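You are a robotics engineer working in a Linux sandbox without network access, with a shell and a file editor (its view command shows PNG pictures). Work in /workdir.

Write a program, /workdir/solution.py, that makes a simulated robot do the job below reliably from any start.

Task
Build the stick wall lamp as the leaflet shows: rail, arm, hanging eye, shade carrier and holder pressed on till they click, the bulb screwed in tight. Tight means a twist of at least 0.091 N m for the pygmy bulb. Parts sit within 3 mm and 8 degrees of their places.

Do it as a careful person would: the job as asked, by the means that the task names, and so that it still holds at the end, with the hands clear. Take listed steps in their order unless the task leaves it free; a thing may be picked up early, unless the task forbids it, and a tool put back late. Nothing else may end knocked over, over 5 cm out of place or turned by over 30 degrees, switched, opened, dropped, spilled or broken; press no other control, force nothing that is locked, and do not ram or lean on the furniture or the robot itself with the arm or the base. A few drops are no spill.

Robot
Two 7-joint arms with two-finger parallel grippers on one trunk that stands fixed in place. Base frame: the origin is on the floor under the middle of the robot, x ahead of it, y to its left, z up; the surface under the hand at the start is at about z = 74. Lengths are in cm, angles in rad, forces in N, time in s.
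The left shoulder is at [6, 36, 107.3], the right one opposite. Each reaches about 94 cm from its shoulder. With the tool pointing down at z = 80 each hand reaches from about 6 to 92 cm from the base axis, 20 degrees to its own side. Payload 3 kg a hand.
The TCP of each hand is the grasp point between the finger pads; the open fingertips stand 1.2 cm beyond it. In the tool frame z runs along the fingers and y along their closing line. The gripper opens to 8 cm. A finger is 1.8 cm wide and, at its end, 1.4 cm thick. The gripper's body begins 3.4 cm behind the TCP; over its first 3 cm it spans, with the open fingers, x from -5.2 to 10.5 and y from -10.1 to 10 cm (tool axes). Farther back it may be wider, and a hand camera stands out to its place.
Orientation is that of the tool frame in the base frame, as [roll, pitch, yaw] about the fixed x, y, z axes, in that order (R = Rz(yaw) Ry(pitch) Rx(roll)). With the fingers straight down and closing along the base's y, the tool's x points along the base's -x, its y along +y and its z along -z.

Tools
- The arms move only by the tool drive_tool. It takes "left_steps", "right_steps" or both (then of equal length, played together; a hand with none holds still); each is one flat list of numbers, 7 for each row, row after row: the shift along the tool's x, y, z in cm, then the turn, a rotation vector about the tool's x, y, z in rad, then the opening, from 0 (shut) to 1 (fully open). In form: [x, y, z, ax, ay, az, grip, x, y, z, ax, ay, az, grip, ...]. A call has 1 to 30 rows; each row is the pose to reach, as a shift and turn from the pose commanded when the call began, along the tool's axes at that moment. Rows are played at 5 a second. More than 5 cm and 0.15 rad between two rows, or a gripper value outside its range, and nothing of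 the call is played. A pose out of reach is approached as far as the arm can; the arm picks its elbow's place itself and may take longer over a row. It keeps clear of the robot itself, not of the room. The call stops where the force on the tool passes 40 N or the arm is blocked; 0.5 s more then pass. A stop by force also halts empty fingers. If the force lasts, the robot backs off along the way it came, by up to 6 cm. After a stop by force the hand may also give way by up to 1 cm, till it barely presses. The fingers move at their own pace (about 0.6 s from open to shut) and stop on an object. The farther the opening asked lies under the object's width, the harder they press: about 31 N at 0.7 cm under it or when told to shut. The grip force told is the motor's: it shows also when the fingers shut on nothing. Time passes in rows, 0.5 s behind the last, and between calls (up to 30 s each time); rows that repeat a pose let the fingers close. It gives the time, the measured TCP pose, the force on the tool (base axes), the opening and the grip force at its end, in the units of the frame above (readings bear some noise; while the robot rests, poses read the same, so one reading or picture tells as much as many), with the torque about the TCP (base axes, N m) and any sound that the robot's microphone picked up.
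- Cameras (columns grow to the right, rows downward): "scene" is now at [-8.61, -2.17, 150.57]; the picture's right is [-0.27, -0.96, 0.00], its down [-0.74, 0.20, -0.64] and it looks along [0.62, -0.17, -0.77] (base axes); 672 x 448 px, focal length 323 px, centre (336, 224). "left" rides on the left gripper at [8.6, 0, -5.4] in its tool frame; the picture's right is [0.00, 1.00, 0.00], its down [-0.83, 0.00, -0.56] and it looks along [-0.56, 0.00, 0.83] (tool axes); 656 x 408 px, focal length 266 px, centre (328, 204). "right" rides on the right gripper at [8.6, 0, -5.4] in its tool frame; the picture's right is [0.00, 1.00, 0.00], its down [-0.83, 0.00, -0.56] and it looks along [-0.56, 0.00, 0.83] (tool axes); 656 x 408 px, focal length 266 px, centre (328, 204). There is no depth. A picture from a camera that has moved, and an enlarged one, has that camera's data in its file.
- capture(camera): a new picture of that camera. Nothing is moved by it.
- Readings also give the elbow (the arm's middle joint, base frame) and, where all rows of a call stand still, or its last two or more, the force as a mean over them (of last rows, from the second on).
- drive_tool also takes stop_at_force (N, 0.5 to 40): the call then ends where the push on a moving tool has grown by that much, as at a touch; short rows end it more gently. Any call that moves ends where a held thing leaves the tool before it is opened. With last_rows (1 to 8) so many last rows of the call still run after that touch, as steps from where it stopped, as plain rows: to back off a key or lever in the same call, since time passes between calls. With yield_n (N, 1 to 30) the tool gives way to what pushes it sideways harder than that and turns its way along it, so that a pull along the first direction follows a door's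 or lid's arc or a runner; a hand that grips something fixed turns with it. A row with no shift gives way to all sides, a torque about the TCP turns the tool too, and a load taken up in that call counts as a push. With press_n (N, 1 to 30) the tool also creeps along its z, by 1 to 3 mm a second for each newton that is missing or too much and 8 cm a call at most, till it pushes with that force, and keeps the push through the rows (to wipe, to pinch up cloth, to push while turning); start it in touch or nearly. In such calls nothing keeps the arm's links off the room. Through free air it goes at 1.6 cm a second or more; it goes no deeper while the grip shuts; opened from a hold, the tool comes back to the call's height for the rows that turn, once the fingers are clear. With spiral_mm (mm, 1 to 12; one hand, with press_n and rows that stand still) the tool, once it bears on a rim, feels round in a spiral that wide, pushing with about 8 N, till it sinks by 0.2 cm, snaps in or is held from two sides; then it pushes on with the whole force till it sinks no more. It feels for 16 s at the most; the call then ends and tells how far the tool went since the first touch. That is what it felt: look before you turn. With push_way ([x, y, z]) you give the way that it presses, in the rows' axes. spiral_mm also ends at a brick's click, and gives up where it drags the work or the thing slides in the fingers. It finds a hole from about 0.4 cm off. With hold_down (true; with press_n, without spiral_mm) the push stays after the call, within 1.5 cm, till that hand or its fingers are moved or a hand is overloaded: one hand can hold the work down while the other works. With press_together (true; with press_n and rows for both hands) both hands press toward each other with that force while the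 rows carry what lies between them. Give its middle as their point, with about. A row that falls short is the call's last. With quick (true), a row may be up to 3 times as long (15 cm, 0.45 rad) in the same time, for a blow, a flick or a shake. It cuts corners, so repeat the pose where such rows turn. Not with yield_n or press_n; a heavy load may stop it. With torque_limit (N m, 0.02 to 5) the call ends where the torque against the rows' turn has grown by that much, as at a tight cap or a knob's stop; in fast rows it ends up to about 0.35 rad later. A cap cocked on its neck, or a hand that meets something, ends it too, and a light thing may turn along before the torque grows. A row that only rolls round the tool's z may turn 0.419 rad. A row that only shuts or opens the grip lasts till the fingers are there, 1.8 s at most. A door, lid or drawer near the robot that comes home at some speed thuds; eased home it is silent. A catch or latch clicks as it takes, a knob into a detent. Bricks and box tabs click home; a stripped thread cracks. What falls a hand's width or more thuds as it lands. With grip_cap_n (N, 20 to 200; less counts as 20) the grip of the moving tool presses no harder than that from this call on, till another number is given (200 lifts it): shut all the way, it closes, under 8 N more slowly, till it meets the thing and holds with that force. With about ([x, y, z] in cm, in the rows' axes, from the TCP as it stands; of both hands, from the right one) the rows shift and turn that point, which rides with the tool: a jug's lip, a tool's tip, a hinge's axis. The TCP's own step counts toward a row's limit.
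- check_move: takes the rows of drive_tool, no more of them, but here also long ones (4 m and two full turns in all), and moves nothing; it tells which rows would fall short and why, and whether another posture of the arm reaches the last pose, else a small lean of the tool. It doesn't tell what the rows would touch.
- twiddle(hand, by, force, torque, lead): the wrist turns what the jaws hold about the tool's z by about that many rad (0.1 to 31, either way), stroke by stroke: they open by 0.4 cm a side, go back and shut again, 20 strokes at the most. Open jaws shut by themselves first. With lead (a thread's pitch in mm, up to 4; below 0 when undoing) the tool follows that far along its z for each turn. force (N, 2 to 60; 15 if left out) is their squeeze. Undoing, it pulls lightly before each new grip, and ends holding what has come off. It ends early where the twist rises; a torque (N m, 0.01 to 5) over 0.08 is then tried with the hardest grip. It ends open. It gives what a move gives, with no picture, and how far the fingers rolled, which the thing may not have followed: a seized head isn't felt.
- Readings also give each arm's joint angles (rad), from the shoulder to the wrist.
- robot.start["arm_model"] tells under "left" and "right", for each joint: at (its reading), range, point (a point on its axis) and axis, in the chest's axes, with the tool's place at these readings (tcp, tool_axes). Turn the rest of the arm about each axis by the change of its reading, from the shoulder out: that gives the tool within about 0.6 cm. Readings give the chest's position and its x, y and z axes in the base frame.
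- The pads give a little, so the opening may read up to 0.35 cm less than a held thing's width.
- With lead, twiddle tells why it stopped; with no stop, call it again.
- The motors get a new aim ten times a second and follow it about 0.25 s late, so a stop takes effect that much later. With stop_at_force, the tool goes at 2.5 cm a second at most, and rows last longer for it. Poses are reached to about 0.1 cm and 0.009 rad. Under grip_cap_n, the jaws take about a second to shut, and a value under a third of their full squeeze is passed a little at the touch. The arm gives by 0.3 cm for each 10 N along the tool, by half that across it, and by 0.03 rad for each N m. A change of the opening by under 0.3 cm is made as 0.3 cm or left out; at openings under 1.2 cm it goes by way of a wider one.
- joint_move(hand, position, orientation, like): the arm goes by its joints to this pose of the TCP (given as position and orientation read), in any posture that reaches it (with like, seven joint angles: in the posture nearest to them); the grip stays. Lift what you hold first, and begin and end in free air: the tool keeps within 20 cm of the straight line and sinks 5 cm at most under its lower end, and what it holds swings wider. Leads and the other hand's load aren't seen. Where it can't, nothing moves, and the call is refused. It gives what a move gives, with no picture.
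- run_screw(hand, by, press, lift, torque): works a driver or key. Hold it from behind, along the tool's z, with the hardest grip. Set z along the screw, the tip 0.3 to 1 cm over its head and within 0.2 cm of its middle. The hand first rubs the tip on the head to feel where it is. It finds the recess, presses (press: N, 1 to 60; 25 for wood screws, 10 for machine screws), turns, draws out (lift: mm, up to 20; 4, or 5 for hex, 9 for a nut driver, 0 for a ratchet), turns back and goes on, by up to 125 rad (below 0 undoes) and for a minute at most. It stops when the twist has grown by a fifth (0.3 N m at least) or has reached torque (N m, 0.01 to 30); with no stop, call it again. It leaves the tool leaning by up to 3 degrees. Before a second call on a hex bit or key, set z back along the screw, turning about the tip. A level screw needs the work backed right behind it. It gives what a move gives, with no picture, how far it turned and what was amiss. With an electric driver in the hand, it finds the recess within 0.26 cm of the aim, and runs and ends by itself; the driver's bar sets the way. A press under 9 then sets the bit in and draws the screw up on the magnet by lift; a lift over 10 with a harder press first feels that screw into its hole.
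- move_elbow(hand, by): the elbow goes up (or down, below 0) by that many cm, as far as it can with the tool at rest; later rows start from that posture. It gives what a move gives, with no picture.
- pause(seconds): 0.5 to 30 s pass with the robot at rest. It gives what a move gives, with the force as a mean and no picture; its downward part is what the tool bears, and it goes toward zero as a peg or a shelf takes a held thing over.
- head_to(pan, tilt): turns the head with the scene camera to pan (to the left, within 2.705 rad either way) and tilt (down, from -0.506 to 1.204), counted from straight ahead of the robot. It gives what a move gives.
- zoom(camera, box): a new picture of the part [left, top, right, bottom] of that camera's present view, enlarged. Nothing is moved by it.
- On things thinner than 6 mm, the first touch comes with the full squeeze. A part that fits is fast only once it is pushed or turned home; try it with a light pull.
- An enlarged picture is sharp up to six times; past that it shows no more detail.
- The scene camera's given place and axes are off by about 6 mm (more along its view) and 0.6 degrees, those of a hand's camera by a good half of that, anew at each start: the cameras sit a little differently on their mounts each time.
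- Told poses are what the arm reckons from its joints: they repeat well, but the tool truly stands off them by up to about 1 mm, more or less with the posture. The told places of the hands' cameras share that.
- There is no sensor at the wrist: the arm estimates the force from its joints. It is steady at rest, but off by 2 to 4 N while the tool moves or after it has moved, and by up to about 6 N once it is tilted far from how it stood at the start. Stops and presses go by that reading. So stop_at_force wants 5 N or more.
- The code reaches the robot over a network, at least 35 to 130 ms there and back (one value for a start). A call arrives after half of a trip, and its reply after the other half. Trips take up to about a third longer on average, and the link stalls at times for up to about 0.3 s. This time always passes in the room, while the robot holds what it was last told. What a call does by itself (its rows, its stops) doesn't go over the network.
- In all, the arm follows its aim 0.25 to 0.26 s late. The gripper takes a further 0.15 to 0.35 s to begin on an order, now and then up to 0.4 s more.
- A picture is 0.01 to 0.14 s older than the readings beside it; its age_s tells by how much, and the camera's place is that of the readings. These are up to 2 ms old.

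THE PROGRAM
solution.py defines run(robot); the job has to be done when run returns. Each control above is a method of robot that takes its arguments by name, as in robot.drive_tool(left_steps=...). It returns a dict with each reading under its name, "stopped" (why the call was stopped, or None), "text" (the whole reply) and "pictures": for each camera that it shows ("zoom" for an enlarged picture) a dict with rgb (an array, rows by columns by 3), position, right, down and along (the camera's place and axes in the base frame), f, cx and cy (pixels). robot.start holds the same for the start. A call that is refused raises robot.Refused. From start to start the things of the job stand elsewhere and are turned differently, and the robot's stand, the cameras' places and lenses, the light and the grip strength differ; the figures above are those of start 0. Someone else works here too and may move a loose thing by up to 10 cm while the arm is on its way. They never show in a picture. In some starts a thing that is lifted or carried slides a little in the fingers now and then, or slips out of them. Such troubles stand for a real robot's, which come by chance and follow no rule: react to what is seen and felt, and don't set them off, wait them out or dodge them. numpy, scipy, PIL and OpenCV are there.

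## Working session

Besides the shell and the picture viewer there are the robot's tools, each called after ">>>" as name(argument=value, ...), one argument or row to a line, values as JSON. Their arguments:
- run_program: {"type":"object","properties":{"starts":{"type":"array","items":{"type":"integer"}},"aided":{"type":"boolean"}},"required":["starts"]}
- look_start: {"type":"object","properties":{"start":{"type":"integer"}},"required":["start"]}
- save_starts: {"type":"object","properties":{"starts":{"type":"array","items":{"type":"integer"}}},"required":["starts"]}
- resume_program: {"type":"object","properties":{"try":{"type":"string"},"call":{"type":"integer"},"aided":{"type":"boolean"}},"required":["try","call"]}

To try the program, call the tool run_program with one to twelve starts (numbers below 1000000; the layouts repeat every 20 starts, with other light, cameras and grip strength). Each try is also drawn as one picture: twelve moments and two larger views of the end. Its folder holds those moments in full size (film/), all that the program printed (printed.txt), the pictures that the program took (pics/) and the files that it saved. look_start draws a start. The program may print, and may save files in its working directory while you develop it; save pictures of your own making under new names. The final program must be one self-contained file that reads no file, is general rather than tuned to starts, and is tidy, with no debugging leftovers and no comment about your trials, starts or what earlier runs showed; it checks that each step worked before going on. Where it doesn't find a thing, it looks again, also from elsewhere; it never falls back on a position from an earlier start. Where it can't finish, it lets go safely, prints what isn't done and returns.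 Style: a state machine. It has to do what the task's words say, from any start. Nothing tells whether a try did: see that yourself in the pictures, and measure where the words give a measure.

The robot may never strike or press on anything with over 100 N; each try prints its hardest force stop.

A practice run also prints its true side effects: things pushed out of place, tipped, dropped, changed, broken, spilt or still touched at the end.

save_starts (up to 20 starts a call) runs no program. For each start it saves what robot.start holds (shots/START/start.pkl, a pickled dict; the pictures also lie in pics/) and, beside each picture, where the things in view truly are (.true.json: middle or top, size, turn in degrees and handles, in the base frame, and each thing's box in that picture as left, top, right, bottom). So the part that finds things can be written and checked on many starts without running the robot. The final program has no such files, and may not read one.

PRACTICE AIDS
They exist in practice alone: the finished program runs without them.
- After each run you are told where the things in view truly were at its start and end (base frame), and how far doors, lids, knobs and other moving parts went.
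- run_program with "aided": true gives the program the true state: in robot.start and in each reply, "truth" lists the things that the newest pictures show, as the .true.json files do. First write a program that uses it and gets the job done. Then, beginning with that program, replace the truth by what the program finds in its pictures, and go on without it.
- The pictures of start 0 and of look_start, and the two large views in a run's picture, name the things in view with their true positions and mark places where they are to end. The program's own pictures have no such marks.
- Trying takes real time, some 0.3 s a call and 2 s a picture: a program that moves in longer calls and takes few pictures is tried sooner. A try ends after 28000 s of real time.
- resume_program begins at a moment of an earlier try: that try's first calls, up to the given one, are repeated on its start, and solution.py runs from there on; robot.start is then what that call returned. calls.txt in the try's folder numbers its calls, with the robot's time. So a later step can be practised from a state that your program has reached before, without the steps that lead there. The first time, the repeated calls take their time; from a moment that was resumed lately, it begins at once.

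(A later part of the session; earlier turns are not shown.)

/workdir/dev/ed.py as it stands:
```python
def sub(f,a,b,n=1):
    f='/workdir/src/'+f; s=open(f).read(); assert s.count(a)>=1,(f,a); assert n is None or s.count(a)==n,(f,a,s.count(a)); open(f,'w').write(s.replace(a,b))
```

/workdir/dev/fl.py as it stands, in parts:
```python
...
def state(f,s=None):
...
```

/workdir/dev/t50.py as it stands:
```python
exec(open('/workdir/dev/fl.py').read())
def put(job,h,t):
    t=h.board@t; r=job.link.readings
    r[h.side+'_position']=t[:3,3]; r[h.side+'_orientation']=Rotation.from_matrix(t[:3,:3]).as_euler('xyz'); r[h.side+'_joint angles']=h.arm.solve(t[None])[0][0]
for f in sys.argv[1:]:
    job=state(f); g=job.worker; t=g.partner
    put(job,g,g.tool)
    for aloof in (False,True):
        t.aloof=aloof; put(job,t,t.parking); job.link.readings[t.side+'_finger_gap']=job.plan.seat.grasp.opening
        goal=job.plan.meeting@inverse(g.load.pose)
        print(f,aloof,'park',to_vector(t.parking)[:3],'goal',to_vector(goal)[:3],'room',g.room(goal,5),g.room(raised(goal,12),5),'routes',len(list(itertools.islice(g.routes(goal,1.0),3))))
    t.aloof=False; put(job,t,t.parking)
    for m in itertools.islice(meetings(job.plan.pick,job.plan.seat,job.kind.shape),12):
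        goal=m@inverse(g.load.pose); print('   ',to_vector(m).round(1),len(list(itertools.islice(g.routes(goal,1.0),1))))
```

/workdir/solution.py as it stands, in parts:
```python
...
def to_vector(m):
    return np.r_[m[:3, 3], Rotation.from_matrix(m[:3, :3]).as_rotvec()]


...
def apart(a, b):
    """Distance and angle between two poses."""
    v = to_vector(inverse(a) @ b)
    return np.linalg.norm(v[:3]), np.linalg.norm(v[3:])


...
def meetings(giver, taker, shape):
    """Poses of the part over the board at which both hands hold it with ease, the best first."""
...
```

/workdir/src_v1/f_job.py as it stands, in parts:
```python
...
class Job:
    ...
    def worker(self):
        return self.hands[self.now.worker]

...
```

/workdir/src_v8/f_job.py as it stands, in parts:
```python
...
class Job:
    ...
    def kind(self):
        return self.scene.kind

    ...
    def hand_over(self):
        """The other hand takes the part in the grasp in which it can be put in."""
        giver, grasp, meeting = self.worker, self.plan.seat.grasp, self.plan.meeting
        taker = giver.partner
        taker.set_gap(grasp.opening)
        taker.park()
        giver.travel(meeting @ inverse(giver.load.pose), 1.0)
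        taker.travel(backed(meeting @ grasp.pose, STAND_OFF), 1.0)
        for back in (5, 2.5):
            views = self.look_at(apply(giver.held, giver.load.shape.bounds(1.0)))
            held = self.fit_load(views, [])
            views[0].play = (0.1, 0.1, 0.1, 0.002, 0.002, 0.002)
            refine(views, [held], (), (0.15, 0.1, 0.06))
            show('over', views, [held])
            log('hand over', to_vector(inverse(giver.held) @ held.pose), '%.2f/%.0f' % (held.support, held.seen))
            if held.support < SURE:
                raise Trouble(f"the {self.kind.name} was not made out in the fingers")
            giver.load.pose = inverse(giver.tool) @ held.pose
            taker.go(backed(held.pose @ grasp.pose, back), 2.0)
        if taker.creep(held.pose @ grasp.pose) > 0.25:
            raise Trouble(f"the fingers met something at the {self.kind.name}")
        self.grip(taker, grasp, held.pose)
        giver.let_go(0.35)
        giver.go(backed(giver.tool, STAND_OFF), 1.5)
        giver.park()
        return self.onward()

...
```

```bash
cd /workdir; cat src/b_models.py | sed -n 150,310p; grep -n -E "Setback|plan|FORCED|=====|Not done|built|slip" runs/070_start21/printed.txt | cut -c1-200
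```

```text
    for side in (1, -1):
        solids += [wall(-8.85, -3.11, 1.43 * side, 1.76 * side),
                   wall(-8.85, -4.65, 0.96 * side, 0.62 * side),
                   box(-8.85, -8.54, 0.96 * side, 1.43 * side, 0.6, 1.19),
                   box(-3.46, -3.11, 1.05 * side, 1.43 * side, 0.6, 1.19)]
    ends = [level([(x, -5.1), (x, 5.1)], 0.6) for x in (-10.65, 10.65)]
    return Shape(solids, ends, [box(-10.65, 10.65, -5.55, 5.55, 0, 0.6)])


def rail_shape(*stand):
    left = np.vstack([arc(-5.225, 0.475, 0.475, PI / 2, 3 * PI / 2, 11),
                      [(-3.21, 0), (-3.21, 0.85), (-3.31, 0.95)]])
    right = np.vstack([arc(5.225, 0.475, 0.475, -PI / 2, PI / 2, 11),
                       [(-2.19, 0), (-2.19, 0.85), (-2.09, 0.95)]])
    holes = [frame(x, 0.29, z) for x in (-4.5, 4.5) for z in (0, 0.95)]
    return Shape([slab(left, -0.5, 0.5), slab(right, -0.5, 0.5), box(-3.21, -2.19, -0.5, 0.5, 0, 0.65), *stand],
                 holes)


def brace_shape(*stand):
    return Shape([box(-2.5, 2.5, -0.19, 0.19, 0, 0.95), box(1.55, 2.5, -0.19, 0.19, 0.95, 5.8),
                  stick((-1.84, 0.8), (1.97, 6.0), -0.19, 0.19, 0.465), *stand])


def arm_shape(*stand):
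    leg = np.vstack([arc(0, 0.475, 0.475, PI, 2 * PI, 11), [(0.475, 10.6), (-0.475, 10.6)]])
    tenon = np.vstack([box(-0.475, 0.475, -0.5, 0.5, 0.6, 11.68), box(-0.35, 0.35, -0.5, 0.5, 11.79, 11.79)])
    return Shape([slab(leg, 0.54, 0.93), slab(leg, -0.54, -0.93), tenon, *stand])


def eye_shape(*stand):
    ring = [level(arc(-2.05, 0, r, 0.45, 2 * PI - 0.45), 0.11) for r in (0.93, 0.72)]
    return Shape([square(0.59, 0, 1.18), box(-1.25, -0.59, -0.39, 0.39, 0, 0.2), *stand],
                 [frame(0, 0.29, 1.18), frame(0, 0.29, 0), *ring],
                 [lathe([(0.9, 0.05), (0.9, 0.1)], -2.05, 12)], step=0.08)


def carrier_shape(*stand):
    ring = lathe([(2.44, 1.64), (2.44, 2.35), (2.2, 2.65)])
    return Shape([square(0.93, 0, 1.24), square(2.89, 1.24, 1.64), ring, *stand], [frame(0, 1.04, 2.65)])


def holder_shape(*stand):
    foot = np.vstack([square(0.775, 0, 0), square(0.895, 0.12, 0.9)])
    barrel = lathe([(1.5, 0.9), (1.5, 4.22), (1.4, 4.3)])
    return Shape([foot, barrel, *stand], [level(arc(0, 0, 0.9), 4.3)])


def bulb_shape(*stand):
    thread = lathe([(0.28, 0), (0.66, 0.5), (0.66, 1.6)], n=24)
    cap = lathe([(0.66, 1.6), (0.78, 1.85), (0.78, 2.3)], n=24)
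    glass = lathe([(0.72, 2.3), (1.0, 3.0), (1.22, 3.7), (1.28, 4.5), (1.16, 5.3), (0.85, 5.9),
                   (0.38, 6.32), (0.05, 6.43)], n=24)
    return Shape([thread, cap, *stand], glass=[glass])


def shade_shape(*stand):
    slat = stick((0, 0.47), (0, 10.92), 2.62, 2.8, 0.47)
    return Shape([*(apply(flat(0, 0, 0, k * PI / 8), slat) for k in range(16)), *stand], step=0.3)


def palm_boxes():
    """The palm, camera and wrist in the tool frame."""
    sizes = [(-2.3, 2.3, -10.1, 10.1, -11, -3.4), (-5.2, -2.3, -1.8, 1.8, -8.4, -4.4),
             (2.3, 8.0, -1.5, 1.5, -10.0, -6.5), (7.4, 11.0, -1.5, 1.5, -8.5, -4.9),
             (-4.5, 4.5, -4.5, 4.5, -29, -11), (-3, 3, -9, -4.5, -15, -11)]
    return [box(*size) for size in sizes]


def finger_boxes(gap):
    return [box(-half, half, side * gap / 2, side * (gap / 2 + thick), z0, z1)
            for side in (1, -1) for half, thick, z0, z1 in ((0.92, 1.42, -0.8, 1.2), (1.1, 2.3, -3.4, -0.8))]


PALM = Shape(blanks=palm_boxes())


@lru_cache(64)
def fingers_shape(gap):
    return Shape(blanks=finger_boxes(gap))


@lru_cache(64)
def hand_shape(gap):
    return Shape(blanks=palm_boxes() + finger_boxes(gap))


@dataclass(eq=False)
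class Kind:
    """What is known of a part beforehand.  Its own frame has its origin in the middle of its foot."""
    name: str
    build: object            # makes its shape
    stand: tuple = ()        # solids of the stand that it is kept on
    stand_z: float = 0.0     # height of its foot when on the stand
    turns: int = 1           # it is the same after this share of a full turn
    headings: int = 1        # headings that its rough outline does not tell apart
    sides: int = 2           # directions from which the fingers can close on it to fit it
    grips: tuple = ()        # where they do so, the best place first
    width: float = 0.0       # their gap on it
    lean: float = 0.45       # how far they may lean
    room: float = 1.0        # how much farther they open on each side
    squeeze: float = 200     # limit of the grip force
    entry: float = 0.0       # its way from the first possible touch to its place
    hover: float = 1.0       # how far over that touch it is brought in
    clicks: bool = False
    sight: float = 3.0       # radius of the region about its foot that shows the fit
    rests: tuple = ()        # its directions that may point up once it has fallen
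    pinches: tuple = ()      # ways to hold it then: middle, closing line (None across a round axis) and gap

    def __post_init__(self):
        self.shape = self.build()
        self.stored = self.build(*self.stand) if self.stand else self.shape
        self.round = self.sides > 4


PLATE = Kind("back plate", plate_shape)
RAIL = Kind(
    "rail", rail_shape, [box(x - 0.3, x + 0.3, -1.2, 1.2, -0.8, 0) for x in (-3.2, 3.2)], 0.8, headings=2,
    grips=[(0, 0, 1.45), (0, 0, 1.7), (1.4, 0, 1.45), (2.6, 0, 1.45)], width=0.95, entry=0.85, clicks=True, sight=6.0,
    rests=(Z, -Z, Y, -Y), pinches=[((x, 0, 0.475), line, 0.93) for x in (-4.6, -1, 1, 3, 4.6) for line in (Y, Z)])
BRACE = Kind(
    "brace", brace_shape, [box(-2.96, 2.96, -0.62, 0.62, 0, 0.8)], headings=2,
    grips=[(1.6, 0, 6.0), (-0.4, 0, 3.4)], width=0.35, lean=0.9, room=0.42, entry=0.6, sight=4.0,
    rests=(Y, -Y, Z, -X, (0.81, 0, -0.59), (0, 0.4, 0.92), (0, -0.4, 0.92)),
    pinches=[((0, 0, 0.5), X, 4.95), ((1.97, 0, 3.23), Z, 6.42), ((0.72, 0, 1.3), (0.807, 0, -0.591), 4.38),
             ((-1.6, 0, 0.8), Y, 0.35), ((2.0, 0, 0.6), Y, 0.35), ((1.8, 0, 5.4), Y, 0.35)])
ARM = Kind(
    "arm", arm_shape, [box(-1.1, 1.1, -1.57, 1.57, 0, 2.4)], turns=2,
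    grips=[(0, 0, 9.8)], width=1.82, entry=6.45, clicks=True, sight=7.0, rests=(X, Y, Z, -Z),
    pinches=[((0, 0, z), line, gap) for z in (1.2, 3.5, 6, 9.5) for line, gap in ((Y, 1.82), (X, 0.91))])
EYE = Kind(
    "hanging eye", eye_shape, [square(0.21, 0, 0.7)], headings=10,
    grips=[(-0.25, 0, 1.55), (0.1, 0, 1.8)], width=1.12, room=0.7, entry=0.9, clicks=True, rests=(Z, -Z, Y, -Y, -X),
    pinches=[((0, 0, 0.6), Y, 1.12), ((0, 0, 0.6), Z, 1.12), ((-2.1, 0, 0.1), Y, 1.8), ((-2.3, 0, 0.1), Z, 0.17)])
CARRIER = Kind(
    "shade carrier", carrier_shape, [square(0.45, 0, 1.0)], turns=4, sides=4,
    grips=[(0, 0, 1.8), (0, 0, 2.2)], width=5.71, lean=0.75, entry=1.2, clicks=True, sight=4.5,
    rests=(Z, -Z, (0.54, 0, 0.84), X),
    pinches=[((0, 0, z), line, gap) for z, gap in ((1.44, 5.71), (0.6, 1.82)) for line in (X, Y)])
HOLDER = Kind(
    "holder", holder_shape, [square(1.65, -0.1, 0.9)], 0.1, turns=4, sides=16,
    grips=[(0, 0, 3.3), (0, 0, 3.9)], width=2.9, lean=1.05, entry=0.95, clicks=True, sight=4.0, rests=(Z, -Z, X, X + Y),
    pinches=[((0, 0, 1.5), None, 2.9), ((0, 0, 3.3), None, 2.9), ((0, 0, 0.4), X, 1.76), ((0, 0, 0.4), Y, 1.76)])
BULB = Kind(
    "bulb", bulb_shape, [lathe([(1.5, 0), (1.5, 1.7)], n=24)], turns=16, sides=16,
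    grips=[(0, 0, 4.4)], width=2.45, lean=0, squeeze=20, entry=1.65, rests=(Z, (0.99, 0, 0.156)),
    pinches=[((0, 0, 1.5), None, 1.42), ((0, 0, 4.4), None, 2.45)])
SHADE = Kind(
    "shade", shade_shape, [lathe([(2.25, 0), (2.25, 0.6)])], turns=16, sides=16,
    grips=[(0, 0, 9.6)], width=5.6, squeeze=20, entry=1.0, hover=9.3, sight=5.0, rests=(Z, X),
    pinches=[((0, 0, z), None, 5.6) for z in (1.8, 5.7, 9.6)])

# The leaflet's steps: each part with its place on the back plate.
STEPS = [(RAIL, (-1.3, 0, 0.6)), (BRACE, (-6.0, 1.2, 0.6)), (BRACE, (-6.0, -1.2, 0.6)),
         (ARM, (-4.0, 0, 0.65)), (EYE, (-9.8, 0, 0.6)), (CARRIER, (-4.0, 0, 11.25)),
         (HOLDER, (-4.0, 0, 12.95)), (BULB, (-4.0, 0, 15.6)), (SHADE, (-4.0, 0, 12.89))]


22:===== rail 52.6
23:plan left c1.3 lean 0.15 sw 0.97 w 0.95 at [0.  0.  1.6] -> left c0.5 lean 0.15 sw 0.97 w 0.95 at [0.  0.  1.6] 
36:===== brace 124.1
37:plan left c0.4 lean 0.15 sw 0.97 w 0.35 at [1.6 0.  6. ] -> left c0.4 lean 0.15 sw 0.97 w 0.35 at [1.6 0.  6. ] 
45:===== brace 160.0
46:plan left c0.2 lean 0.00 sw 0.97 w 0.35 at [1.6 0.  6. ] -> left c0.2 lean 0.00 sw 0.97 w 0.35 at [1.6 0.  6. ] 
54:===== arm 194.4
55:plan left c0.2 lean 0.00 sw 0.96 w 1.82 at [0.  0.  9.8] -> left c0.1 lean 0.00 sw 0.97 w 1.82 at [0.  0.  9.8] 
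61:Setback: the arm slipped out of the left hand
70:===== arm 271.8
74:===== arm 364.8
75:plan left c3.2 lean 0.01 sw -0.22 w 1.82 at [-0.8  0.   6. ] -> right c0.1 lean 0.00 sw 0.97 w 1.82 at [0.  0.  9.8] [-17.9  -4.1  10.    0.4   0.4  -0.9]
82:Setback: no free way for the right hand
86:Setback: the arm slipped out of the left hand
95:===== arm 461.1
99:===== arm 551.6
100:plan left c3.5 lean 0.02 sw 2.18 w 1.82 at [-0.8  0.   3.5] -> right c0.1 lean 0.00 sw 0.97 w 1.82 at [0.  0.  9.8] [ 10.5 -10.   12.5  -0.2   1.2   0.7]
114:===== hanging eye 651.5
115:FORCED eye side -1
116:plan left c0.5 lean 0.00 sw 0.98 w 1.12 at [-0.2  0.   1.6] -> right c4.3 lean 1.57 sw -2.17 w 0.17 at [-2.9 -0.9  0.1] [-16.8  -6.5  13.8  -1.2   0.1   1.9]
130:===== hanging eye 791.9
134:===== hanging eye 865.9
135:plan left c3.0 lean 0.30 sw 0.19 w 0.17 at [-2.9 -0.3  0.1] -> right c0.0 lean 0.00 sw 0.97 w 1.12 at [-0.2  0.   1.6] [-16.   -7.4  14.3  -0.1   0.2  -0.3]
149:===== hanging eye 993.0
153:===== hanging eye 1065.5
154:plan left c1.2 lean 0.30 sw 0.97 w 1.12 at [-0.2  0.   1.7] -> left c0.9 lean 0.30 sw 0.97 w 1.12 at [-0.2  0.   1.7] 
165:===== shade carrier 1107.9
166:plan right c2.5 lean 0.15 sw 0.97 w 5.71 at [0.  0.  1.8] -> right c0.4 lean 0.15 sw 0.96 w 5.71 at [0.  0.  1.8] 
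179:===== holder 1152.6
180:plan right c0.3 lean 0.00 sw 0.19 w 2.90 at [0.  0.  3.3] -> right c0.2 lean 0.00 sw 0.19 w 2.90 at [0.  0.  3.3] 
191:===== bulb 1194.8
192:plan right c0.9 lean 0.00 sw 0.17 w 2.45 at [0.  0.  4.4] -> right c0.1 lean 0.00 sw 0.96 w 2.45 at [0.  0.  4.4] 
196:FORCED on the table bulb [43.077 -6.927 -1.254]
197:Setback: dropped on purpose
202:===== bulb 1281.6
206:===== bulb 1352.2
207:plan right c0.6 lean 0.02 sw 0.80 w 2.45 at [0.  0.  4.4] -> right c0.1 lean 0.00 sw 0.97 w 2.45 at [0.  0.  4.4] 
223:===== shade 1504.0
225:plan right c0.2 lean 0.00 sw 0.93 w 5.60 at [0.  0.  9.6] -> right c0.1 lean 0.01 sw 0.96 w 5.60 at [0.  0.  9.6] 
231:Setback: the shade slipped out of the right hand
235:===== shade 1593.7
239:===== shade 1685.2
240:plan right c2.6 lean 0.39 sw 1.75 w 5.60 at [0.  0.  5.7] -> left c0.1 lean 0.00 sw 1.00 w 5.60 at [0.  0.  9.6] [-12.   -9.6  14.8  -0.7  -1.4  -0. ]
254:The lamp is built.
```

View /workdir/runs/070_start21/film.png

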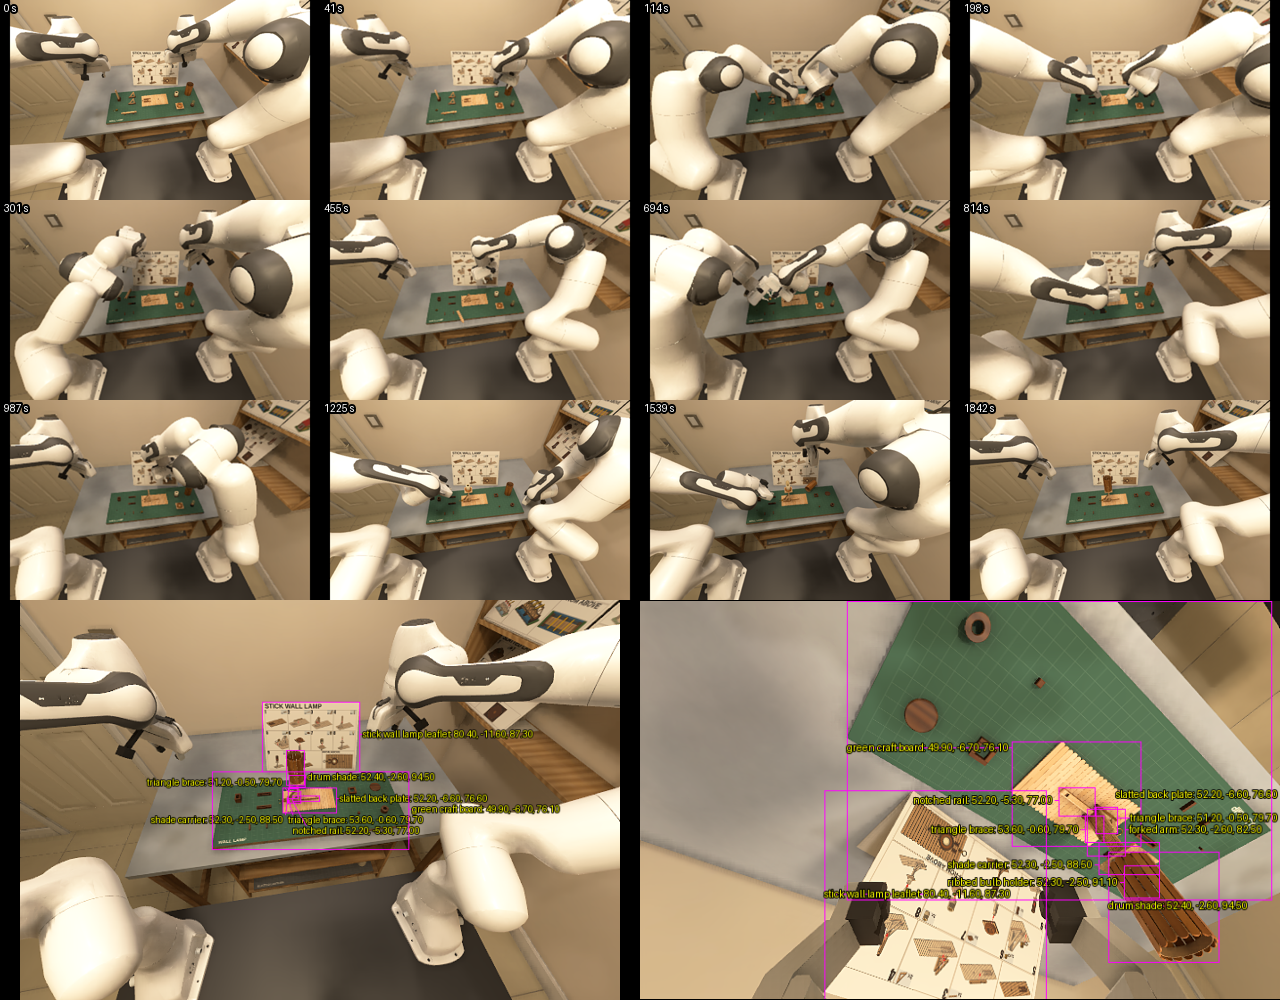

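```bash
cd /workdir; sed -n 75,88p runs/070_start21/printed.txt | cut -c1-420; grep -h -E "Setback" runs/070_start{22,26,32}/printed.txt; grep -c "no free way" runs/06[5-9]_*/printed.txt | grep -v ":0"
```

```text
plan left c3.2 lean 0.01 sw -0.22 w 1.82 at [-0.8  0.   6. ] -> right c0.1 lean 0.00 sw 0.97 w 1.82 at [0.  0.  9.8] [-17.9  -4.1  10.    0.4   0.4  -0.9]
sight [-0.007 -0.041  0.08   0.005  0.    -0.   ] 0.66/68
at [-0.042 -0.054 -0.126  0.    -0.    -0.004] True 0.07684984285508806
gap 1.77 for 1.82
   check  row 4, 5, 6 (row 4: the arm would meet the robot's body; short by 2.7 cm and 0.576 rad; another posture of the arm reaches the last pose)
   check  row 4, 5, 6 (row 4: the arm would meet the robot's body; short by 2.8 cm and 0.611 rad; another posture of the arm reaches the last pose)
   check  row 4, 5, 6 (row 4: the arm would meet the robot's body; short by 3.1 cm and 0.559 rad; another posture of the arm reaches the last pose)
Setback: no free way for the right hand
   CHANGE call 279 forked arm [37.6, 5.7, 76.4] 16.0 90 was [43.5, 10.6, 90.7] 38.0 31
   heard thud 279 drive_tool
   stopped stopped in row 5 (left hand): the held thing left the tool; the commanded pose is now the measured one
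Setback: the arm slipped out of the left hand
calib left 4 [50.014 -6.625 75.919  0.001  0.002 -1.591] [-0.313  0.205  0.121 -0.003 -0.006  0.007] 1.737741683330729
calib right 4 [49.975 -6.639 75.993  0.     0.001 -1.593] [-0.218 -0.308 -0.346 -0.006  0.004  0.01 ] 1.6916395201146899
Setback: dropped on purpose
Setback: no free way for the left hand
Setback: the left hand fell short by 1.1 cm and 0.13 rad
Setback: dropped on purpose
Setback: the left hand fell short by 2.1 cm and 0.30 rad
Setback: dropped on purpose
runs/069_start22/printed.txt:3
runs/069_start26/printed.txt:3
runs/069_start32/printed.txt:5
```

```bash
cd /workdir; for s in 22 26 32; do echo == $s; grep -n -B7 -A8 -E "Setback: (no free|the left hand fell)" runs/070_start$s/printed.txt | cut -c1-260; done
```

```text
== 22
== 26
86-  closer [-6.844 -8.378  0.693  1.579  0.142 -0.101] 0.70/146
87-===== hanging eye 444.6
88-plan left c3.9 lean 0.30 sw 0.95 w 0.17 at [-3.1  0.5  0.1] -> right c0.3 lean 0.15 sw -2.17 w 1.12 at [-0.2  0.   1.6] [15.1 -6.8 13.7 -0.2  1.   0.5]
89-sight [ 0.007  0.004  0.057  0.012 -0.078  0.001] 0.74/15
90-at [ 0.012  0.103 -0.012  0.    -0.    -0.002] False 0.21202497240208673
91-gap 0.14 for 0.17
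92-unwind left [-1.342 -0.506  2.335  2.403  1.421  0.501 -1.854] 0.0 2.5
93:Setback: no free way for the left hand
94-calib right 4 [ 44.409 -12.495  75.962   0.      0.002  -1.581] [ 0.189  0.046  0.528 -0.001 -0.003  0.005] 1.3190030754337094
95-search: lamp [ 0.062  2.069 -0.015  0.005  0.001 -0.   ] 0.60
96-hand over [ 0.11   0.067  0.051 -0.    -0.     0.042] 0.77/24
97-hand over [ 0.067 -0.003 -0.124  0.    -0.     0.004] 0.81/23
98-gap 1.12 for 1.12
99-   check  row 4, 5, 6 (row 4: joint 7 at its end (1 is at the shoulder); short by 1.4 cm and 0.698 rad; another posture of the arm reaches the last pose)
100-calib left 4 [ 44.49  -12.539  75.896   0.002   0.002  -1.581] [-0.041  0.156  0.161 -0.002 -0.001  0.001] 0.854114721398963
101-calib right 4 [ 44.401 -12.504  75.96    0.001   0.002  -1.58 ] [ 0.183  0.052  0.523 -0.001 -0.002  0.004] 1.3075391212202632
--
111-===== hanging eye 701.5
112-plan left c1.6 lean 0.31 sw -0.61 w 1.12 at [-0.2  0.   1.7] -> left c0.9 lean 0.30 sw 0.97 w 1.12 at [-0.2  0.   1.7] 
113-sight [ 0.031 -0.063 -0.003 -0.    -0.    -0.004] 0.79/18
114-at [ 0.035  0.092  0.014  0.002  0.    -0.004] False 0.24101879527111147
115-gap 1.12 for 1.12
116-   short [-10.02    2.068   6.124   0.002   2.841   0.003] [-2.318, -0.696, 2.85, 1.803, -2.278, -0.572, 1.576]
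117-   check row 1 (row 1: joint 3, 6 at its end (1 is at the shoulder); short by 1.0 cm and 0.122 rad; another posture of the arm reaches the last pose)
118:Setback: the left hand fell short by 1.1 cm and 0.13 rad
119-   check row 1 (row 1: joint 3, 6 at its end (1 is at the shoulder); short by 4.7 cm and 0.017 rad; another posture of the arm reaches the last pose)
120-   CHANGE call 501 hanging eye [45.7, 6.3, 80.8] -84.0 2 was [45.5, -2.0, 80.9] -82.0 3
121-unwind left [-2.417 -0.6    2.794  2.039 -2.107 -0.557  1.22 ] 0.003517587939698492 2.5
122-   CHANGE call 502 hanging eye [61.1, 9.3, 92.7] -72.0 41 was [45.7, 6.3, 80.8] -84.0 2
123-   CHANGE call 503 hanging eye [65.7, 18.8, 112.8] -49.0 60 was [61.1, 9.3, 92.7] -72.0 41
124-   CHANGE call 504 hanging eye [59.4, 31.6, 117.5] -27.0 43 was [65.7, 18.8, 112.8] -49.0 60
125-   CHANGE call 505 hanging eye [48.9, 33.7, 107.2] -34.0 18 was [59.4, 31.6, 117.5] -27.0 43
126-calib right 4 [ 44.415 -12.486  75.963   0.      0.002  -1.581] [ 0.211  0.048  0.521 -0.001 -0.003  0.005] 1.3030580793642883
== 32
111-===== hanging eye 649.0
112-plan left c1.6 lean 0.34 sw -0.59 w 1.12 at [-0.2  0.   1.7] -> left c0.8 lean 0.30 sw 0.97 w 1.12 at [-0.2  0.   1.7] 
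113-sight [ 0.082  0.02  -0.008  0.     0.     0.012] 0.74/17
114-at [-0.028  0.014  0.008 -0.003  0.003 -0.   ] False 0.27086817684042364
115-gap 1.12 for 1.12
116-   short [-10.114   2.095   6.158   0.      2.844   0.002] [-2.41, -0.763, 2.841, 1.703, -2.162, -0.578, 1.51]
117-   check row 1 (row 1: joint 3, 6 at its end (1 is at the shoulder); short by 2.1 cm and 0.279 rad; another posture of the arm reaches the last pose)
118:Setback: the left hand fell short by 2.1 cm and 0.30 rad
119-   check row 1 (row 1: joint 3, 6 at its end (1 is at the shoulder); short by 4.7 cm and 0.0 rad; another posture of the arm reaches the last pose)
120-   CHANGE call 478 hanging eye [51.9, 7.2, 82.8] -78.0 6 was [51.4, -0.9, 82.8] -78.0 6
121-unwind left [-2.545 -0.625  2.836  1.925 -2.077 -0.574  1.239] 0.0 2.5
122-   CHANGE call 479 hanging eye [65.0, 10.5, 94.8] -68.0 43 was [51.9, 7.2, 82.8] -78.0 6
123-   CHANGE call 480 hanging eye [67.4, 19.6, 115.2] -46.0 61 was [65.0, 10.5, 94.8] -68.0 43
124-   CHANGE call 481 hanging eye [60.0, 32.2, 119.1] -25.0 43 was [67.4, 19.6, 115.2] -46.0 61
125-   CHANGE call 482 hanging eye [48.9, 33.8, 107.4] -35.0 20 was [60.0, 32.2, 119.1] -25.0 43
126-calib right 4 [ 51.061 -11.169  75.972  -0.001   0.002  -1.625] [ 0.362  0.004 -0.03   0.006  0.003 -0.002] 0.9235847582629929
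```

```bash
cd /workdir; cat > /tmp/e.py <<'E'
exec(open('/workdir/dev/ed.py').read())
sub('f_job.py','''        """The other hand takes the part in the grasp in which it can be put in."""
        giver, grasp, meeting = self.worker, self.plan.seat.grasp, self.plan.meeting
        taker = giver.partner
''','''        """The other hand takes the part in the grasp in which it can be put in; after a setback, somewhere else."""
        plan, giver, taker = self.plan, self.worker, self.worker.partner
        if self.hitches:
            others = (at for at in meetings(plan.pick, plan.seat, self.kind.shape) if apart(at, plan.meeting)[0] > 8)
            plan.meeting = next(others, plan.meeting)
        grasp, meeting = plan.seat.grasp, plan.meeting
''')
E
python3 /tmp/e.py; cat > dev/t52.py <<'E'
exec(open('/workdir/dev/t50.py').read().split('for f in sys')[0])
for f in glob.glob('/workdir/runs/070_*/st_*hand_over.pkl')[:6]:
    job=state(f); plan=job.plan; t0=time.time()
    others = (at for at in meetings(plan.pick, plan.seat, job.kind.shape) if apart(at, plan.meeting)[0] > 8)
    print(f[14:], to_vector(plan.meeting).round(1), to_vector(next(others, plan.meeting)).round(1), '%.1f'%(time.time()-t0))
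E
python3 dev/t52.py; python3 dev/final.py && python3 dev/lint.py; cp solution.py dev/final_5.py; grep -n -i -E "trial|start [0-9]|earlier run|debug|print\(" solution.py
```

```text
070_start32/st_187_4_hand_over.pkl [15.8 -7.8 14.2  0.8 -0.1 -1.2] [-3.8 -8.  14.1  0.6 -0.1 -1.7] 1.4
070_start32/st_330_4_hand_over.pkl [-4.4 -6.5 13.9  0.1  1.2  0.9] [-17.1  -6.4  13.8   0.3   1.1   0.5] 0.6
070_start22/st_191_4_hand_over.pkl [15.8 -7.8 14.2  0.8 -0.1 -1.2] [-3.8 -8.  14.1  0.6 -0.1 -1.7] 0.7
070_start22/st_326_4_hand_over.pkl [-4.4 -6.5 13.9  0.1  1.2  0.9] [-16.9  -6.1  14.    0.3   0.8   0.8] 0.4
070_start26/st_189_4_hand_over.pkl [15.8 -7.8 14.2  0.8 -0.1 -1.2] [-3.7 -7.6 20.8  0.6  0.4 -1.3] 1.2
070_start26/st_350_4_hand_over.pkl [15.1 -6.8 13.7 -0.2  1.   0.5] [-4.4 -6.5 13.9  0.1  1.2  0.9] 0.5
2302 lines; longest 120
unused global _
undefined set()
620:    trials = [Body(body.shape, start, body.play, body.axes) for _, start in starts]
621:    for trial in trials:
622:        refine(views, [trial], fixed, (1.3 * step, 0.12, 0.08, 0.05))
623:    enough = 0.6 * max(trial.seen for trial in trials)
624:    return max(trials, key=lambda trial: trial.support * min(trial.seen, enough))
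845:    trials = [Body(shape, body.pose @ middle @ pose(turn=turn.as_rotvec()) @ inverse(middle), FREE_PLAY)
847:    return max((locate(views, trial, (*0.06 * size, 0, 0, 0), fixed) for trial in trials), key=merit)
1712:                print(f"Setback: {trouble}")
2278:        print("The lamp is built.")
2286:                print(f"Setback: {trouble}")
2298:        print("Not done: " + ", ".join(left))
```

>>> run_program(
  starts=[400,401,402,403,404,405,406,407,408,409],
)

```text
start 400: the program ran to its end; ended at 784 s after 512 calls; force stops 0; side effects: none; picture: runs/071_start400/film.png
truly, at the start (base frame, cm): slatted back plate middle [52.9, -13.6, 76.6], turned -92.0 degrees; triangle brace middle [52.2, 5.0, 79.1], turned -92.0 degrees; triangle brace middle [59.2, 4.7, 79.1], turned -92.0 degrees; drum shade middle [55.1, -43.2, 81.6], turned -92.0 degrees; notched rail middle [43.3, 7.4, 77.2], turned -92.0 degrees; forked arm middle [58.1, 15.2, 81.8], turned -92.0 degrees; hanging eye middle [47.7, 17.9, 76.5], turned -92.0 degrees; shade carrier middle [42.5, -32.2, 77.2], turned -92.0 degrees; ribbed bulb holder middle [54.5, -32.7, 78.1], turned -92.0 degrees; pygmy bulb middle [42.1, -42.6, 79.1], turned -92.0 degrees; green craft board middle [50.9, -13.5, 76.1], turned -92.0 degrees; stick wall lamp leaflet middle [81.0, -12.3, 87.3], turned -89.0 degrees
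truly, at the end (base frame, cm): slatted back plate middle [52.5, -13.5, 76.6], turned -92.0 degrees; triangle brace middle [51.6, -7.4, 79.7], turned -92.0 degrees; triangle brace middle [54.0, -7.6, 79.7], turned -92.0 degrees; drum shade middle [52.7, -9.5, 94.5], turned -92.0 degrees; notched rail middle [52.6, -12.2, 77.0], turned -92.0 degrees; forked arm middle [52.7, -9.5, 82.5], turned -92.0 degrees; hanging eye middle [52.9, -2.5, 77.1], turned -92.0 degrees; shade carrier middle [52.7, -9.5, 88.5], turned -92.0 degrees; ribbed bulb holder middle [52.7, -9.5, 91.1], turned -92.0 degrees; pygmy bulb middle [52.7, -9.5, 94.3], turned 122.0 degrees; green craft board middle [50.9, -13.5, 76.1], turned -92.0 degrees; stick wall lamp leaflet middle [81.0, -12.3, 87.3], turned -89.0 degrees
Setback: the rail slipped out of the left hand
The lamp is built.

start 401: the program ran to its end; ended at 658 s after 427 calls; force stops 0; side effects: none; picture: runs/071_start401/film.png
truly, at the start (base frame, cm): slatted back plate middle [51.9, -6.7, 76.6], turned -91.0 degrees; triangle brace middle [50.8, 11.8, 79.1], turned -91.0 degrees; triangle brace middle [57.8, 11.6, 79.1], turned -91.0 degrees; drum shade middle [54.7, -36.3, 81.6], turned -91.0 degrees; notched rail middle [41.8, 14.0, 77.2], turned -91.0 degrees; forked arm middle [56.5, 22.2, 81.8], turned -91.0 degrees; hanging eye middle [46.1, 24.6, 76.5], turned -91.0 degrees; shade carrier middle [42.0, -25.5, 77.2], turned -91.0 degrees; ribbed bulb holder middle [54.0, -25.8, 78.1], turned -91.0 degrees; pygmy bulb middle [41.7, -36.0, 79.1], turned -91.0 degrees; stick wall lamp leaflet middle [80.4, -11.7, 87.3], turned -99.0 degrees; green craft board middle [49.9, -6.7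, 76.1], turned -91.0 degrees
truly, at the end (base frame, cm): slatted back plate middle [51.9, -6.9, 76.6], turned -92.0 degrees; triangle brace middle [50.9, -0.9, 79.7], turned -92.0 degrees; triangle brace middle [53.3, -0.9, 79.7], turned -92.0 degrees; drum shade middle [52.0, -2.8, 94.5], turned -92.0 degrees; notched rail middle [51.9, -5.6, 77.0], turned -92.0 degrees; forked arm middle [52.0, -2.9, 82.5], turned -92.0 degrees; hanging eye middle [52.3, 4.2, 77.1], turned -92.0 degrees; shade carrier middle [52.0, -2.9, 88.5], turned -91.0 degrees; ribbed bulb holder middle [52.0, -2.8, 91.1], turned -92.0 degrees; pygmy bulb middle [52.0, -2.8, 94.3], turned 129.0 degrees; green craft board middle [49.9, -6.7, 76.1], turned -91.0 degrees; stick wall lamp leaflet middle [80.4, -11.7, 87.3], turned -99.0 degrees
The lamp is built.

start 402: the program ran to its end; ended at 621 s after 400 calls; force stops 0; side effects: none; picture: runs/071_start402/film.png
truly, at the start (base frame, cm): slatted back plate middle [61.8, -15.0, 76.6], turned -93.0 degrees; triangle brace middle [61.4, 3.5, 79.1], turned -93.0 degrees; triangle brace middle [68.4, 3.1, 79.1], turned -93.0 degrees; drum shade middle [63.5, -44.7, 81.6], turned -93.0 degrees; notched rail middle [52.5, 6.1, 77.2], turned -93.0 degrees; forked arm middle [67.5, 13.7, 81.8], turned -93.0 degrees; hanging eye middle [57.2, 16.5, 76.5], turned -93.0 degrees; shade carrier middle [51.1, -33.4, 77.2], turned -93.0 degrees; ribbed bulb holder middle [63.1, -34.1, 78.1], turned -93.0 degrees; pygmy bulb middle [50.5, -43.9, 79.1], turned -93.0 degrees; green craft board middle [59.8, -14.9, 76.1], turned -93.0 degrees; stick wall lamp leaflet middle [93.3, -8.2, 87.3], turned -95.0 degrees
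truly, at the end (base frame, cm): slatted back plate middle [61.9, -15.1, 76.6], turned -94.0 degrees; triangle brace middle [61.1, -9.1, 79.7], turned -94.0 degrees; triangle brace middle [63.4, -9.2, 79.7], turned -93.0 degrees; drum shade middle [62.1, -11.1, 94.5], turned -94.0 degrees; notched rail middle [61.9, -13.8, 77.0], turned -94.0 degrees; forked arm middle [62.1, -11.1, 82.5], turned -93.0 degrees; hanging eye middle [62.6, -4.1, 77.1], turned -94.0 degrees; shade carrier middle [62.1, -11.1, 88.5], turned -94.0 degrees; ribbed bulb holder middle [62.1, -11.1, 91.1], turned -94.0 degrees; green craft board middle [59.8, -14.9, 76.1], turned -93.0 degrees
The lamp is built.

start 403: the program ran to its end; ended at 646 s after 419 calls; force stops 0; side effects: none; picture: runs/071_start403/film.png
truly, at the start (base frame, cm): slatted back plate middle [51.6, -8.2, 76.6], turned -94.0 degrees; triangle brace middle [51.4, 10.4, 79.1], turned -94.0 degrees; triangle brace middle [58.3, 9.9, 79.1], turned -94.0 degrees; drum shade middle [53.2, -37.9, 81.6], turned -94.0 degrees; notched rail middle [42.5, 12.9, 77.2], turned -94.0 degrees; forked arm middle [57.5, 20.5, 81.8], turned -94.0 degrees; hanging eye middle [47.2, 23.4, 76.5], turned -94.0 degrees; shade carrier middle [40.9, -26.5, 77.2], turned -94.0 degrees; ribbed bulb holder middle [52.9, -27.3, 78.1], turned -94.0 degrees; pygmy bulb middle [40.2, -37.0, 79.1], turned -94.0 degrees; green craft board middle [49.6, -8.1, 76.1], turned -94.0 degrees; stick wall lamp leaflet middle [82.9, -1.1, 87.3], turned -77.0 degrees
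truly, at the end (base frame, cm): slatted back plate middle [51.5, -8.2, 76.6], turned -94.0 degrees; triangle brace middle [50.6, -2.1, 79.7], turned -94.0 degrees; triangle brace middle [53.1, -2.3, 79.7], turned -94.0 degrees; drum shade middle [51.7, -4.2, 94.5], turned -96.0 degrees; notched rail middle [51.5, -7.0, 77.0], turned -94.0 degrees; forked arm middle [51.7, -4.2, 82.5], turned -94.0 degrees; hanging eye middle [52.2, 2.8, 77.1], turned -94.0 degrees; shade carrier middle [51.7, -4.2, 88.5], turned -95.0 degrees; ribbed bulb holder middle [51.7, -4.2, 91.1], turned -96.0 degrees; pygmy bulb middle [51.7, -4.2, 94.3], turned 134.0 degrees; green craft board middle [49.7, -8.1, 76.1], turned -94.0 degrees
The lamp is built.

start 404: the program ran to its end; ended at 628 s after 401 calls; force stops 0; side effects: none; picture: runs/071_start404/film.png
truly, at the start (base frame, cm): slatted back plate middle [56.2, -0.6, 76.6], turned -92.0 degrees; triangle brace middle [55.3, 18.0, 79.1], turned -92.0 degrees; triangle brace middle [62.3, 17.7, 79.1], turned -92.0 degrees; drum shade middle [58.7, -30.2, 81.6], turned -92.0 degrees; notched rail middle [46.4, 20.3, 77.2], turned -92.0 degrees; forked arm middle [61.2, 28.3, 81.8], turned -92.0 degrees; hanging eye middle [50.7, 30.9, 76.5], turned -92.0 degrees; shade carrier middle [46.0, -19.2, 77.2], turned -92.0 degrees; ribbed bulb holder middle [58.0, -19.7, 78.1], turned -92.0 degrees; pygmy bulb middle [45.7, -29.7, 79.1], turned -92.0 degrees; green craft board middle [54.2, -0.5, 76.1], turned -92.0 degrees; stick wall lamp leaflet middle [85.5, 3.2, 87.3], turned -84.0 degrees
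truly, at the end (base frame, cm): slatted back plate middle [56.3, -0.7, 76.6], turned -92.0 degrees; triangle brace middle [55.3, 5.4, 79.7], turned -92.0 degrees; triangle brace middle [57.7, 5.3, 79.7], turned -92.0 degrees; drum shade middle [56.4, 3.3, 94.5], turned -92.0 degrees; notched rail middle [56.3, 0.6, 77.0], turned -92.0 degrees; forked arm middle [56.4, 3.3, 82.5], turned -92.0 degrees; hanging eye middle [56.7, 10.3, 77.1], turned -92.0 degrees; shade carrier middle [56.4, 3.3, 88.5], turned -92.0 degrees; ribbed bulb holder middle [56.4, 3.3, 91.1], turned -92.0 degrees
The lamp is built.

start 405: the program ran to its end; ended at 822 s after 505 calls; force stops 0; side effects: none; picture: runs/071_start405/film.png
truly, at the start (base frame, cm): slatted back plate middle [56.9, -8.8, 76.6], turned -93.0 degrees; triangle brace middle [56.3, 9.7, 79.1], turned -93.0 degrees; triangle brace middle [63.3, 9.3, 79.1], turned -93.0 degrees; drum shade middle [58.8, -38.5, 81.6], turned -93.0 degrees; notched rail middle [47.5, 12.2, 77.2], turned -93.0 degrees; forked arm middle [62.4, 19.9, 81.8], turned -93.0 degrees; hanging eye middle [52.0, 22.7, 76.5], turned -93.0 degrees; shade carrier middle [46.4, -27.3, 77.2], turned -93.0 degrees; ribbed bulb holder middle [58.4, -27.9, 78.1], turned -93.0 degrees; pygmy bulb middle [45.8, -37.8, 79.1], turned -93.0 degrees; green craft board middle [54.9, -8.7, 76.1], turned -93.0 degrees; stick wall lamp leaflet middle [86.9, -1.9, 87.3], turned -85.0 degrees
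truly, at the end (base frame, cm): slatted back plate middle [56.8, -9.1, 76.6], turned -95.0 degrees; triangle brace middle [56.2, -3.1, 79.7], turned -95.0 degrees; triangle brace middle [58.6, -3.2, 79.7], turned -95.0 degrees; drum shade middle [57.2, -5.1, 94.5], turned -96.0 degrees; notched rail middle [57.0, -7.8, 77.0], turned -95.0 degrees; forked arm middle [57.2, -5.1, 82.5], turned -95.0 degrees; hanging eye middle [57.8, 1.9, 77.1], turned -95.0 degrees; shade carrier middle [57.2, -5.1, 88.5], turned -96.0 degrees; ribbed bulb holder middle [57.2, -5.1, 91.1], turned -95.0 degrees; pygmy bulb middle [57.2, -5.1, 94.3], turned 130.0 degrees; green craft board middle [54.9, -8.7, 76.1], turned -93.0 degrees
Setback: the shade slipped out of the right hand
The lamp is built.

start 406: the program ran to its end; ended at 604 s after 401 calls; force stops 0; side effects: none; picture: runs/071_start406/film.png
truly, at the start (base frame, cm): slatted back plate middle [46.4, -12.6, 76.6], turned -91.0 degrees; triangle brace middle [45.1, 5.9, 79.1], turned -91.0 degrees; triangle brace middle [52.1, 5.8, 79.1], turned -91.0 degrees; drum shade middle [49.6, -42.2, 81.6], turned -91.0 degrees; notched rail middle [36.1, 8.0, 77.2], turned -91.0 degrees; forked arm middle [50.7, 16.3, 81.8], turned -91.0 degrees; hanging eye middle [40.2, 18.7, 76.5], turned -91.0 degrees; shade carrier middle [36.7, -31.5, 77.2], turned -91.0 degrees; ribbed bulb holder middle [48.7, -31.6, 78.1], turned -91.0 degrees; pygmy bulb middle [36.6, -42.0, 79.1], turned -91.0 degrees; stick wall lamp leaflet middle [73.3, -22.5, 87.3], turned -87.0 degrees; green craft board middle [44.4, -12.6, 76.1], turned -91.0 degrees
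truly, at the end (base frame, cm): slatted back plate middle [46.4, -12.5, 76.6], turned -92.0 degrees; triangle brace middle [45.4, -6.5, 79.7], turned -91.0 degrees; triangle brace middle [47.8, -6.5, 79.7], turned -91.0 degrees; drum shade middle [46.6, -8.5, 94.5], turned -91.0 degrees; notched rail middle [46.5, -11.2, 77.0], turned -92.0 degrees; forked arm middle [46.5, -8.5, 82.5], turned -91.0 degrees; hanging eye middle [46.7, -1.5, 77.1], turned -92.0 degrees; shade carrier middle [46.5, -8.5, 88.5], turned -91.0 degrees; ribbed bulb holder middle [46.5, -8.5, 91.1], turned -91.0 degrees; pygmy bulb middle [46.5, -8.5, 94.3], turned 119.0 degrees; stick wall lamp leaflet middle [73.3, -22.5, 87.3], turned -87.0 degrees; green craft board middle [44.4, -12.6, 76.1], turned -91.0 degrees
The lamp is built.

start 407: the program ran to its end; ended at 1467 s after 1019 calls; force stops 1, the hardest at 40 N; side effects: none; picture: runs/071_start407/film.png
truly, at the start (base frame, cm): slatted back plate middle [46.6, -2.1, 76.6], turned -90.0 degrees; triangle brace middle [45.1, 16.4, 79.1], turned -90.0 degrees; triangle brace middle [52.1, 16.4, 79.1], turned -90.0 degrees; drum shade middle [50.0, -31.6, 81.6], turned -90.0 degrees; notched rail middle [36.1, 18.5, 77.2], turned -90.0 degrees; forked arm middle [50.6, 26.9, 81.8], turned -90.0 degrees; hanging eye middle [40.1, 29.2, 76.5], turned -90.0 degrees; shade carrier middle [37.0, -21.0, 77.2], turned -90.0 degrees; ribbed bulb holder middle [49.0, -21.1, 78.1], turned -90.0 degrees; pygmy bulb middle [37.0, -31.5, 79.1], turned -90.0 degrees; green craft board middle [44.6, -2.1, 76.1], turned -90.0 degrees; stick wall lamp leaflet middle [78.0, 7.4, 87.3], turned -89.0 degrees
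truly, at the end (base frame, cm): slatted back plate middle [50.4, -6.6, 76.6], turned -90.0 degrees; triangle brace middle [45.2, 16.3, 79.1], turned -90.0 degrees; triangle brace middle [52.2, 16.3, 79.1], turned -90.0 degrees; drum shade middle [50.1, -31.7, 81.6], turned -90.0 degrees; notched rail middle [50.4, -5.3, 77.1], turned -90.0 degrees; forked arm middle [50.7, 26.8, 81.8], turned -90.0 degrees; hanging eye middle [40.2, 29.1, 76.5], turned -90.0 degrees; shade carrier middle [37.1, -21.1, 77.2], turned -90.0 degrees; ribbed bulb holder middle [49.1, -21.2, 78.1], turned -90.0 degrees; pygmy bulb middle [37.1, -31.6, 79.1], turned -90.0 degrees
Setback: the rail does not go in
Setback: the rail does not go in
Setback: the rail does not go in
Setback: there is no room to set the rail down
Setback: the rail does not go in
Setback: the rail does not go in
Setback: there is no room to set the rail down
Setback: the rail does not go in
Setback: the rail does not go in
Setback: there is no room to set the rail down
Setback: the rail does not go in
Setback: the rail does not go in
Setback: there is no room to set the rail down
Setback: the rail does not go in
Setback: the rail does not go in
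Setback: there is no room to set the rail down
Not done: rail, brace, brace, arm, hanging eye, shade carrier, holder, bulb, shade

start 408: the program ran to its end; ended at 597 s after 403 calls; force stops 0; side effects: none; picture: runs/071_start408/film.png
truly, at the start (base frame, cm): slatted back plate middle [47.9, -2.5, 76.6], turned -93.0 degrees; triangle brace middle [47.3, 16.0, 79.1], turned -93.0 degrees; triangle brace middle [54.3, 15.7, 79.1], turned -93.0 degrees; drum shade middle [50.0, -32.2, 81.6], turned -93.0 degrees; notched rail middle [38.4, 18.4, 77.2], turned -93.0 degrees; forked arm middle [53.3, 26.2, 81.8], turned -93.0 degrees; hanging eye middle [42.9, 29.0, 76.5], turned -93.0 degrees; shade carrier middle [37.5, -21.1, 77.2], turned -93.0 degrees; ribbed bulb holder middle [49.5, -21.6, 78.1], turned -93.0 degrees; pygmy bulb middle [37.0, -31.6, 79.1], turned -93.0 degrees; stick wall lamp leaflet middle [77.7, -9.8, 87.3], turned -89.0 degrees; green craft board middle [45.9, -2.5, 76.1], turned -93.0 degrees
truly, at the end (base frame, cm): slatted back plate middle [48.0, -2.7, 76.6], turned -93.0 degrees; triangle brace middle [47.1, 3.3, 79.7], turned -93.0 degrees; triangle brace middle [49.5, 3.2, 79.7], turned -93.0 degrees; drum shade middle [48.2, 1.4, 94.5], turned -93.0 degrees; notched rail middle [48.1, -1.4, 77.0], turned -93.0 degrees; forked arm middle [48.2, 1.3, 82.5], turned -93.0 degrees; hanging eye middle [48.6, 8.3, 77.1], turned -94.0 degrees; shade carrier middle [48.2, 1.4, 88.5], turned -93.0 degrees; ribbed bulb holder middle [48.2, 1.4, 91.1], turned -93.0 degrees; pygmy bulb middle [48.2, 1.4, 94.3], turned 126.0 degrees; stick wall lamp leaflet middle [77.7, -9.8, 87.3], turned -89.0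 degrees
The lamp is built.

start 409: the program ran to its end; ended at 610 s after 400 calls; force stops 0; side effects: none; picture: runs/071_start409/film.png
truly, at the start (base frame, cm): slatted back plate middle [56.5, -2.8, 76.6], turned -92.0 degrees; triangle brace middle [55.5, 15.8, 79.1], turned -92.0 degrees; triangle brace middle [62.5, 15.6, 79.1], turned -92.0 degrees; drum shade middle [59.2, -32.4, 81.6], turned -92.0 degrees; notched rail middle [46.5, 18.0, 77.2], turned -92.0 degrees; forked arm middle [61.2, 26.1, 81.8], turned -92.0 degrees; hanging eye middle [50.8, 28.6, 76.5], turned -92.0 degrees; shade carrier middle [46.5, -21.5, 77.2], turned -92.0 degrees; ribbed bulb holder middle [58.5, -21.8, 78.1], turned -92.0 degrees; pygmy bulb middle [46.2, -32.0, 79.1], turned -92.0 degrees; green craft board middle [54.5, -2.7, 76.1], turned -92.0 degrees; stick wall lamp leaflet middle [89.0, -7.9, 87.3], turned -71.0 degrees
truly, at the end (base frame, cm): slatted back plate middle [56.4, -2.4, 76.6], turned -93.0 degrees; triangle brace middle [55.6, 3.7, 79.7], turned -93.0 degrees; triangle brace middle [57.9, 3.5, 79.7], turned -93.0 degrees; drum shade middle [56.7, 1.6, 94.5], turned -93.0 degrees; notched rail middle [56.5, -1.1, 77.0], turned -93.0 degrees; forked arm middle [56.6, 1.6, 82.5], turned -93.0 degrees; hanging eye middle [57.0, 8.6, 77.1], turned -93.0 degrees; shade carrier middle [56.6, 1.6, 88.5], turned -93.0 degrees; ribbed bulb holder middle [56.6, 1.6, 91.1], turned -92.0 degrees; green craft board middle [54.5, -2.7, 76.1], turned -92.0 degrees
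The lamp is built.
```

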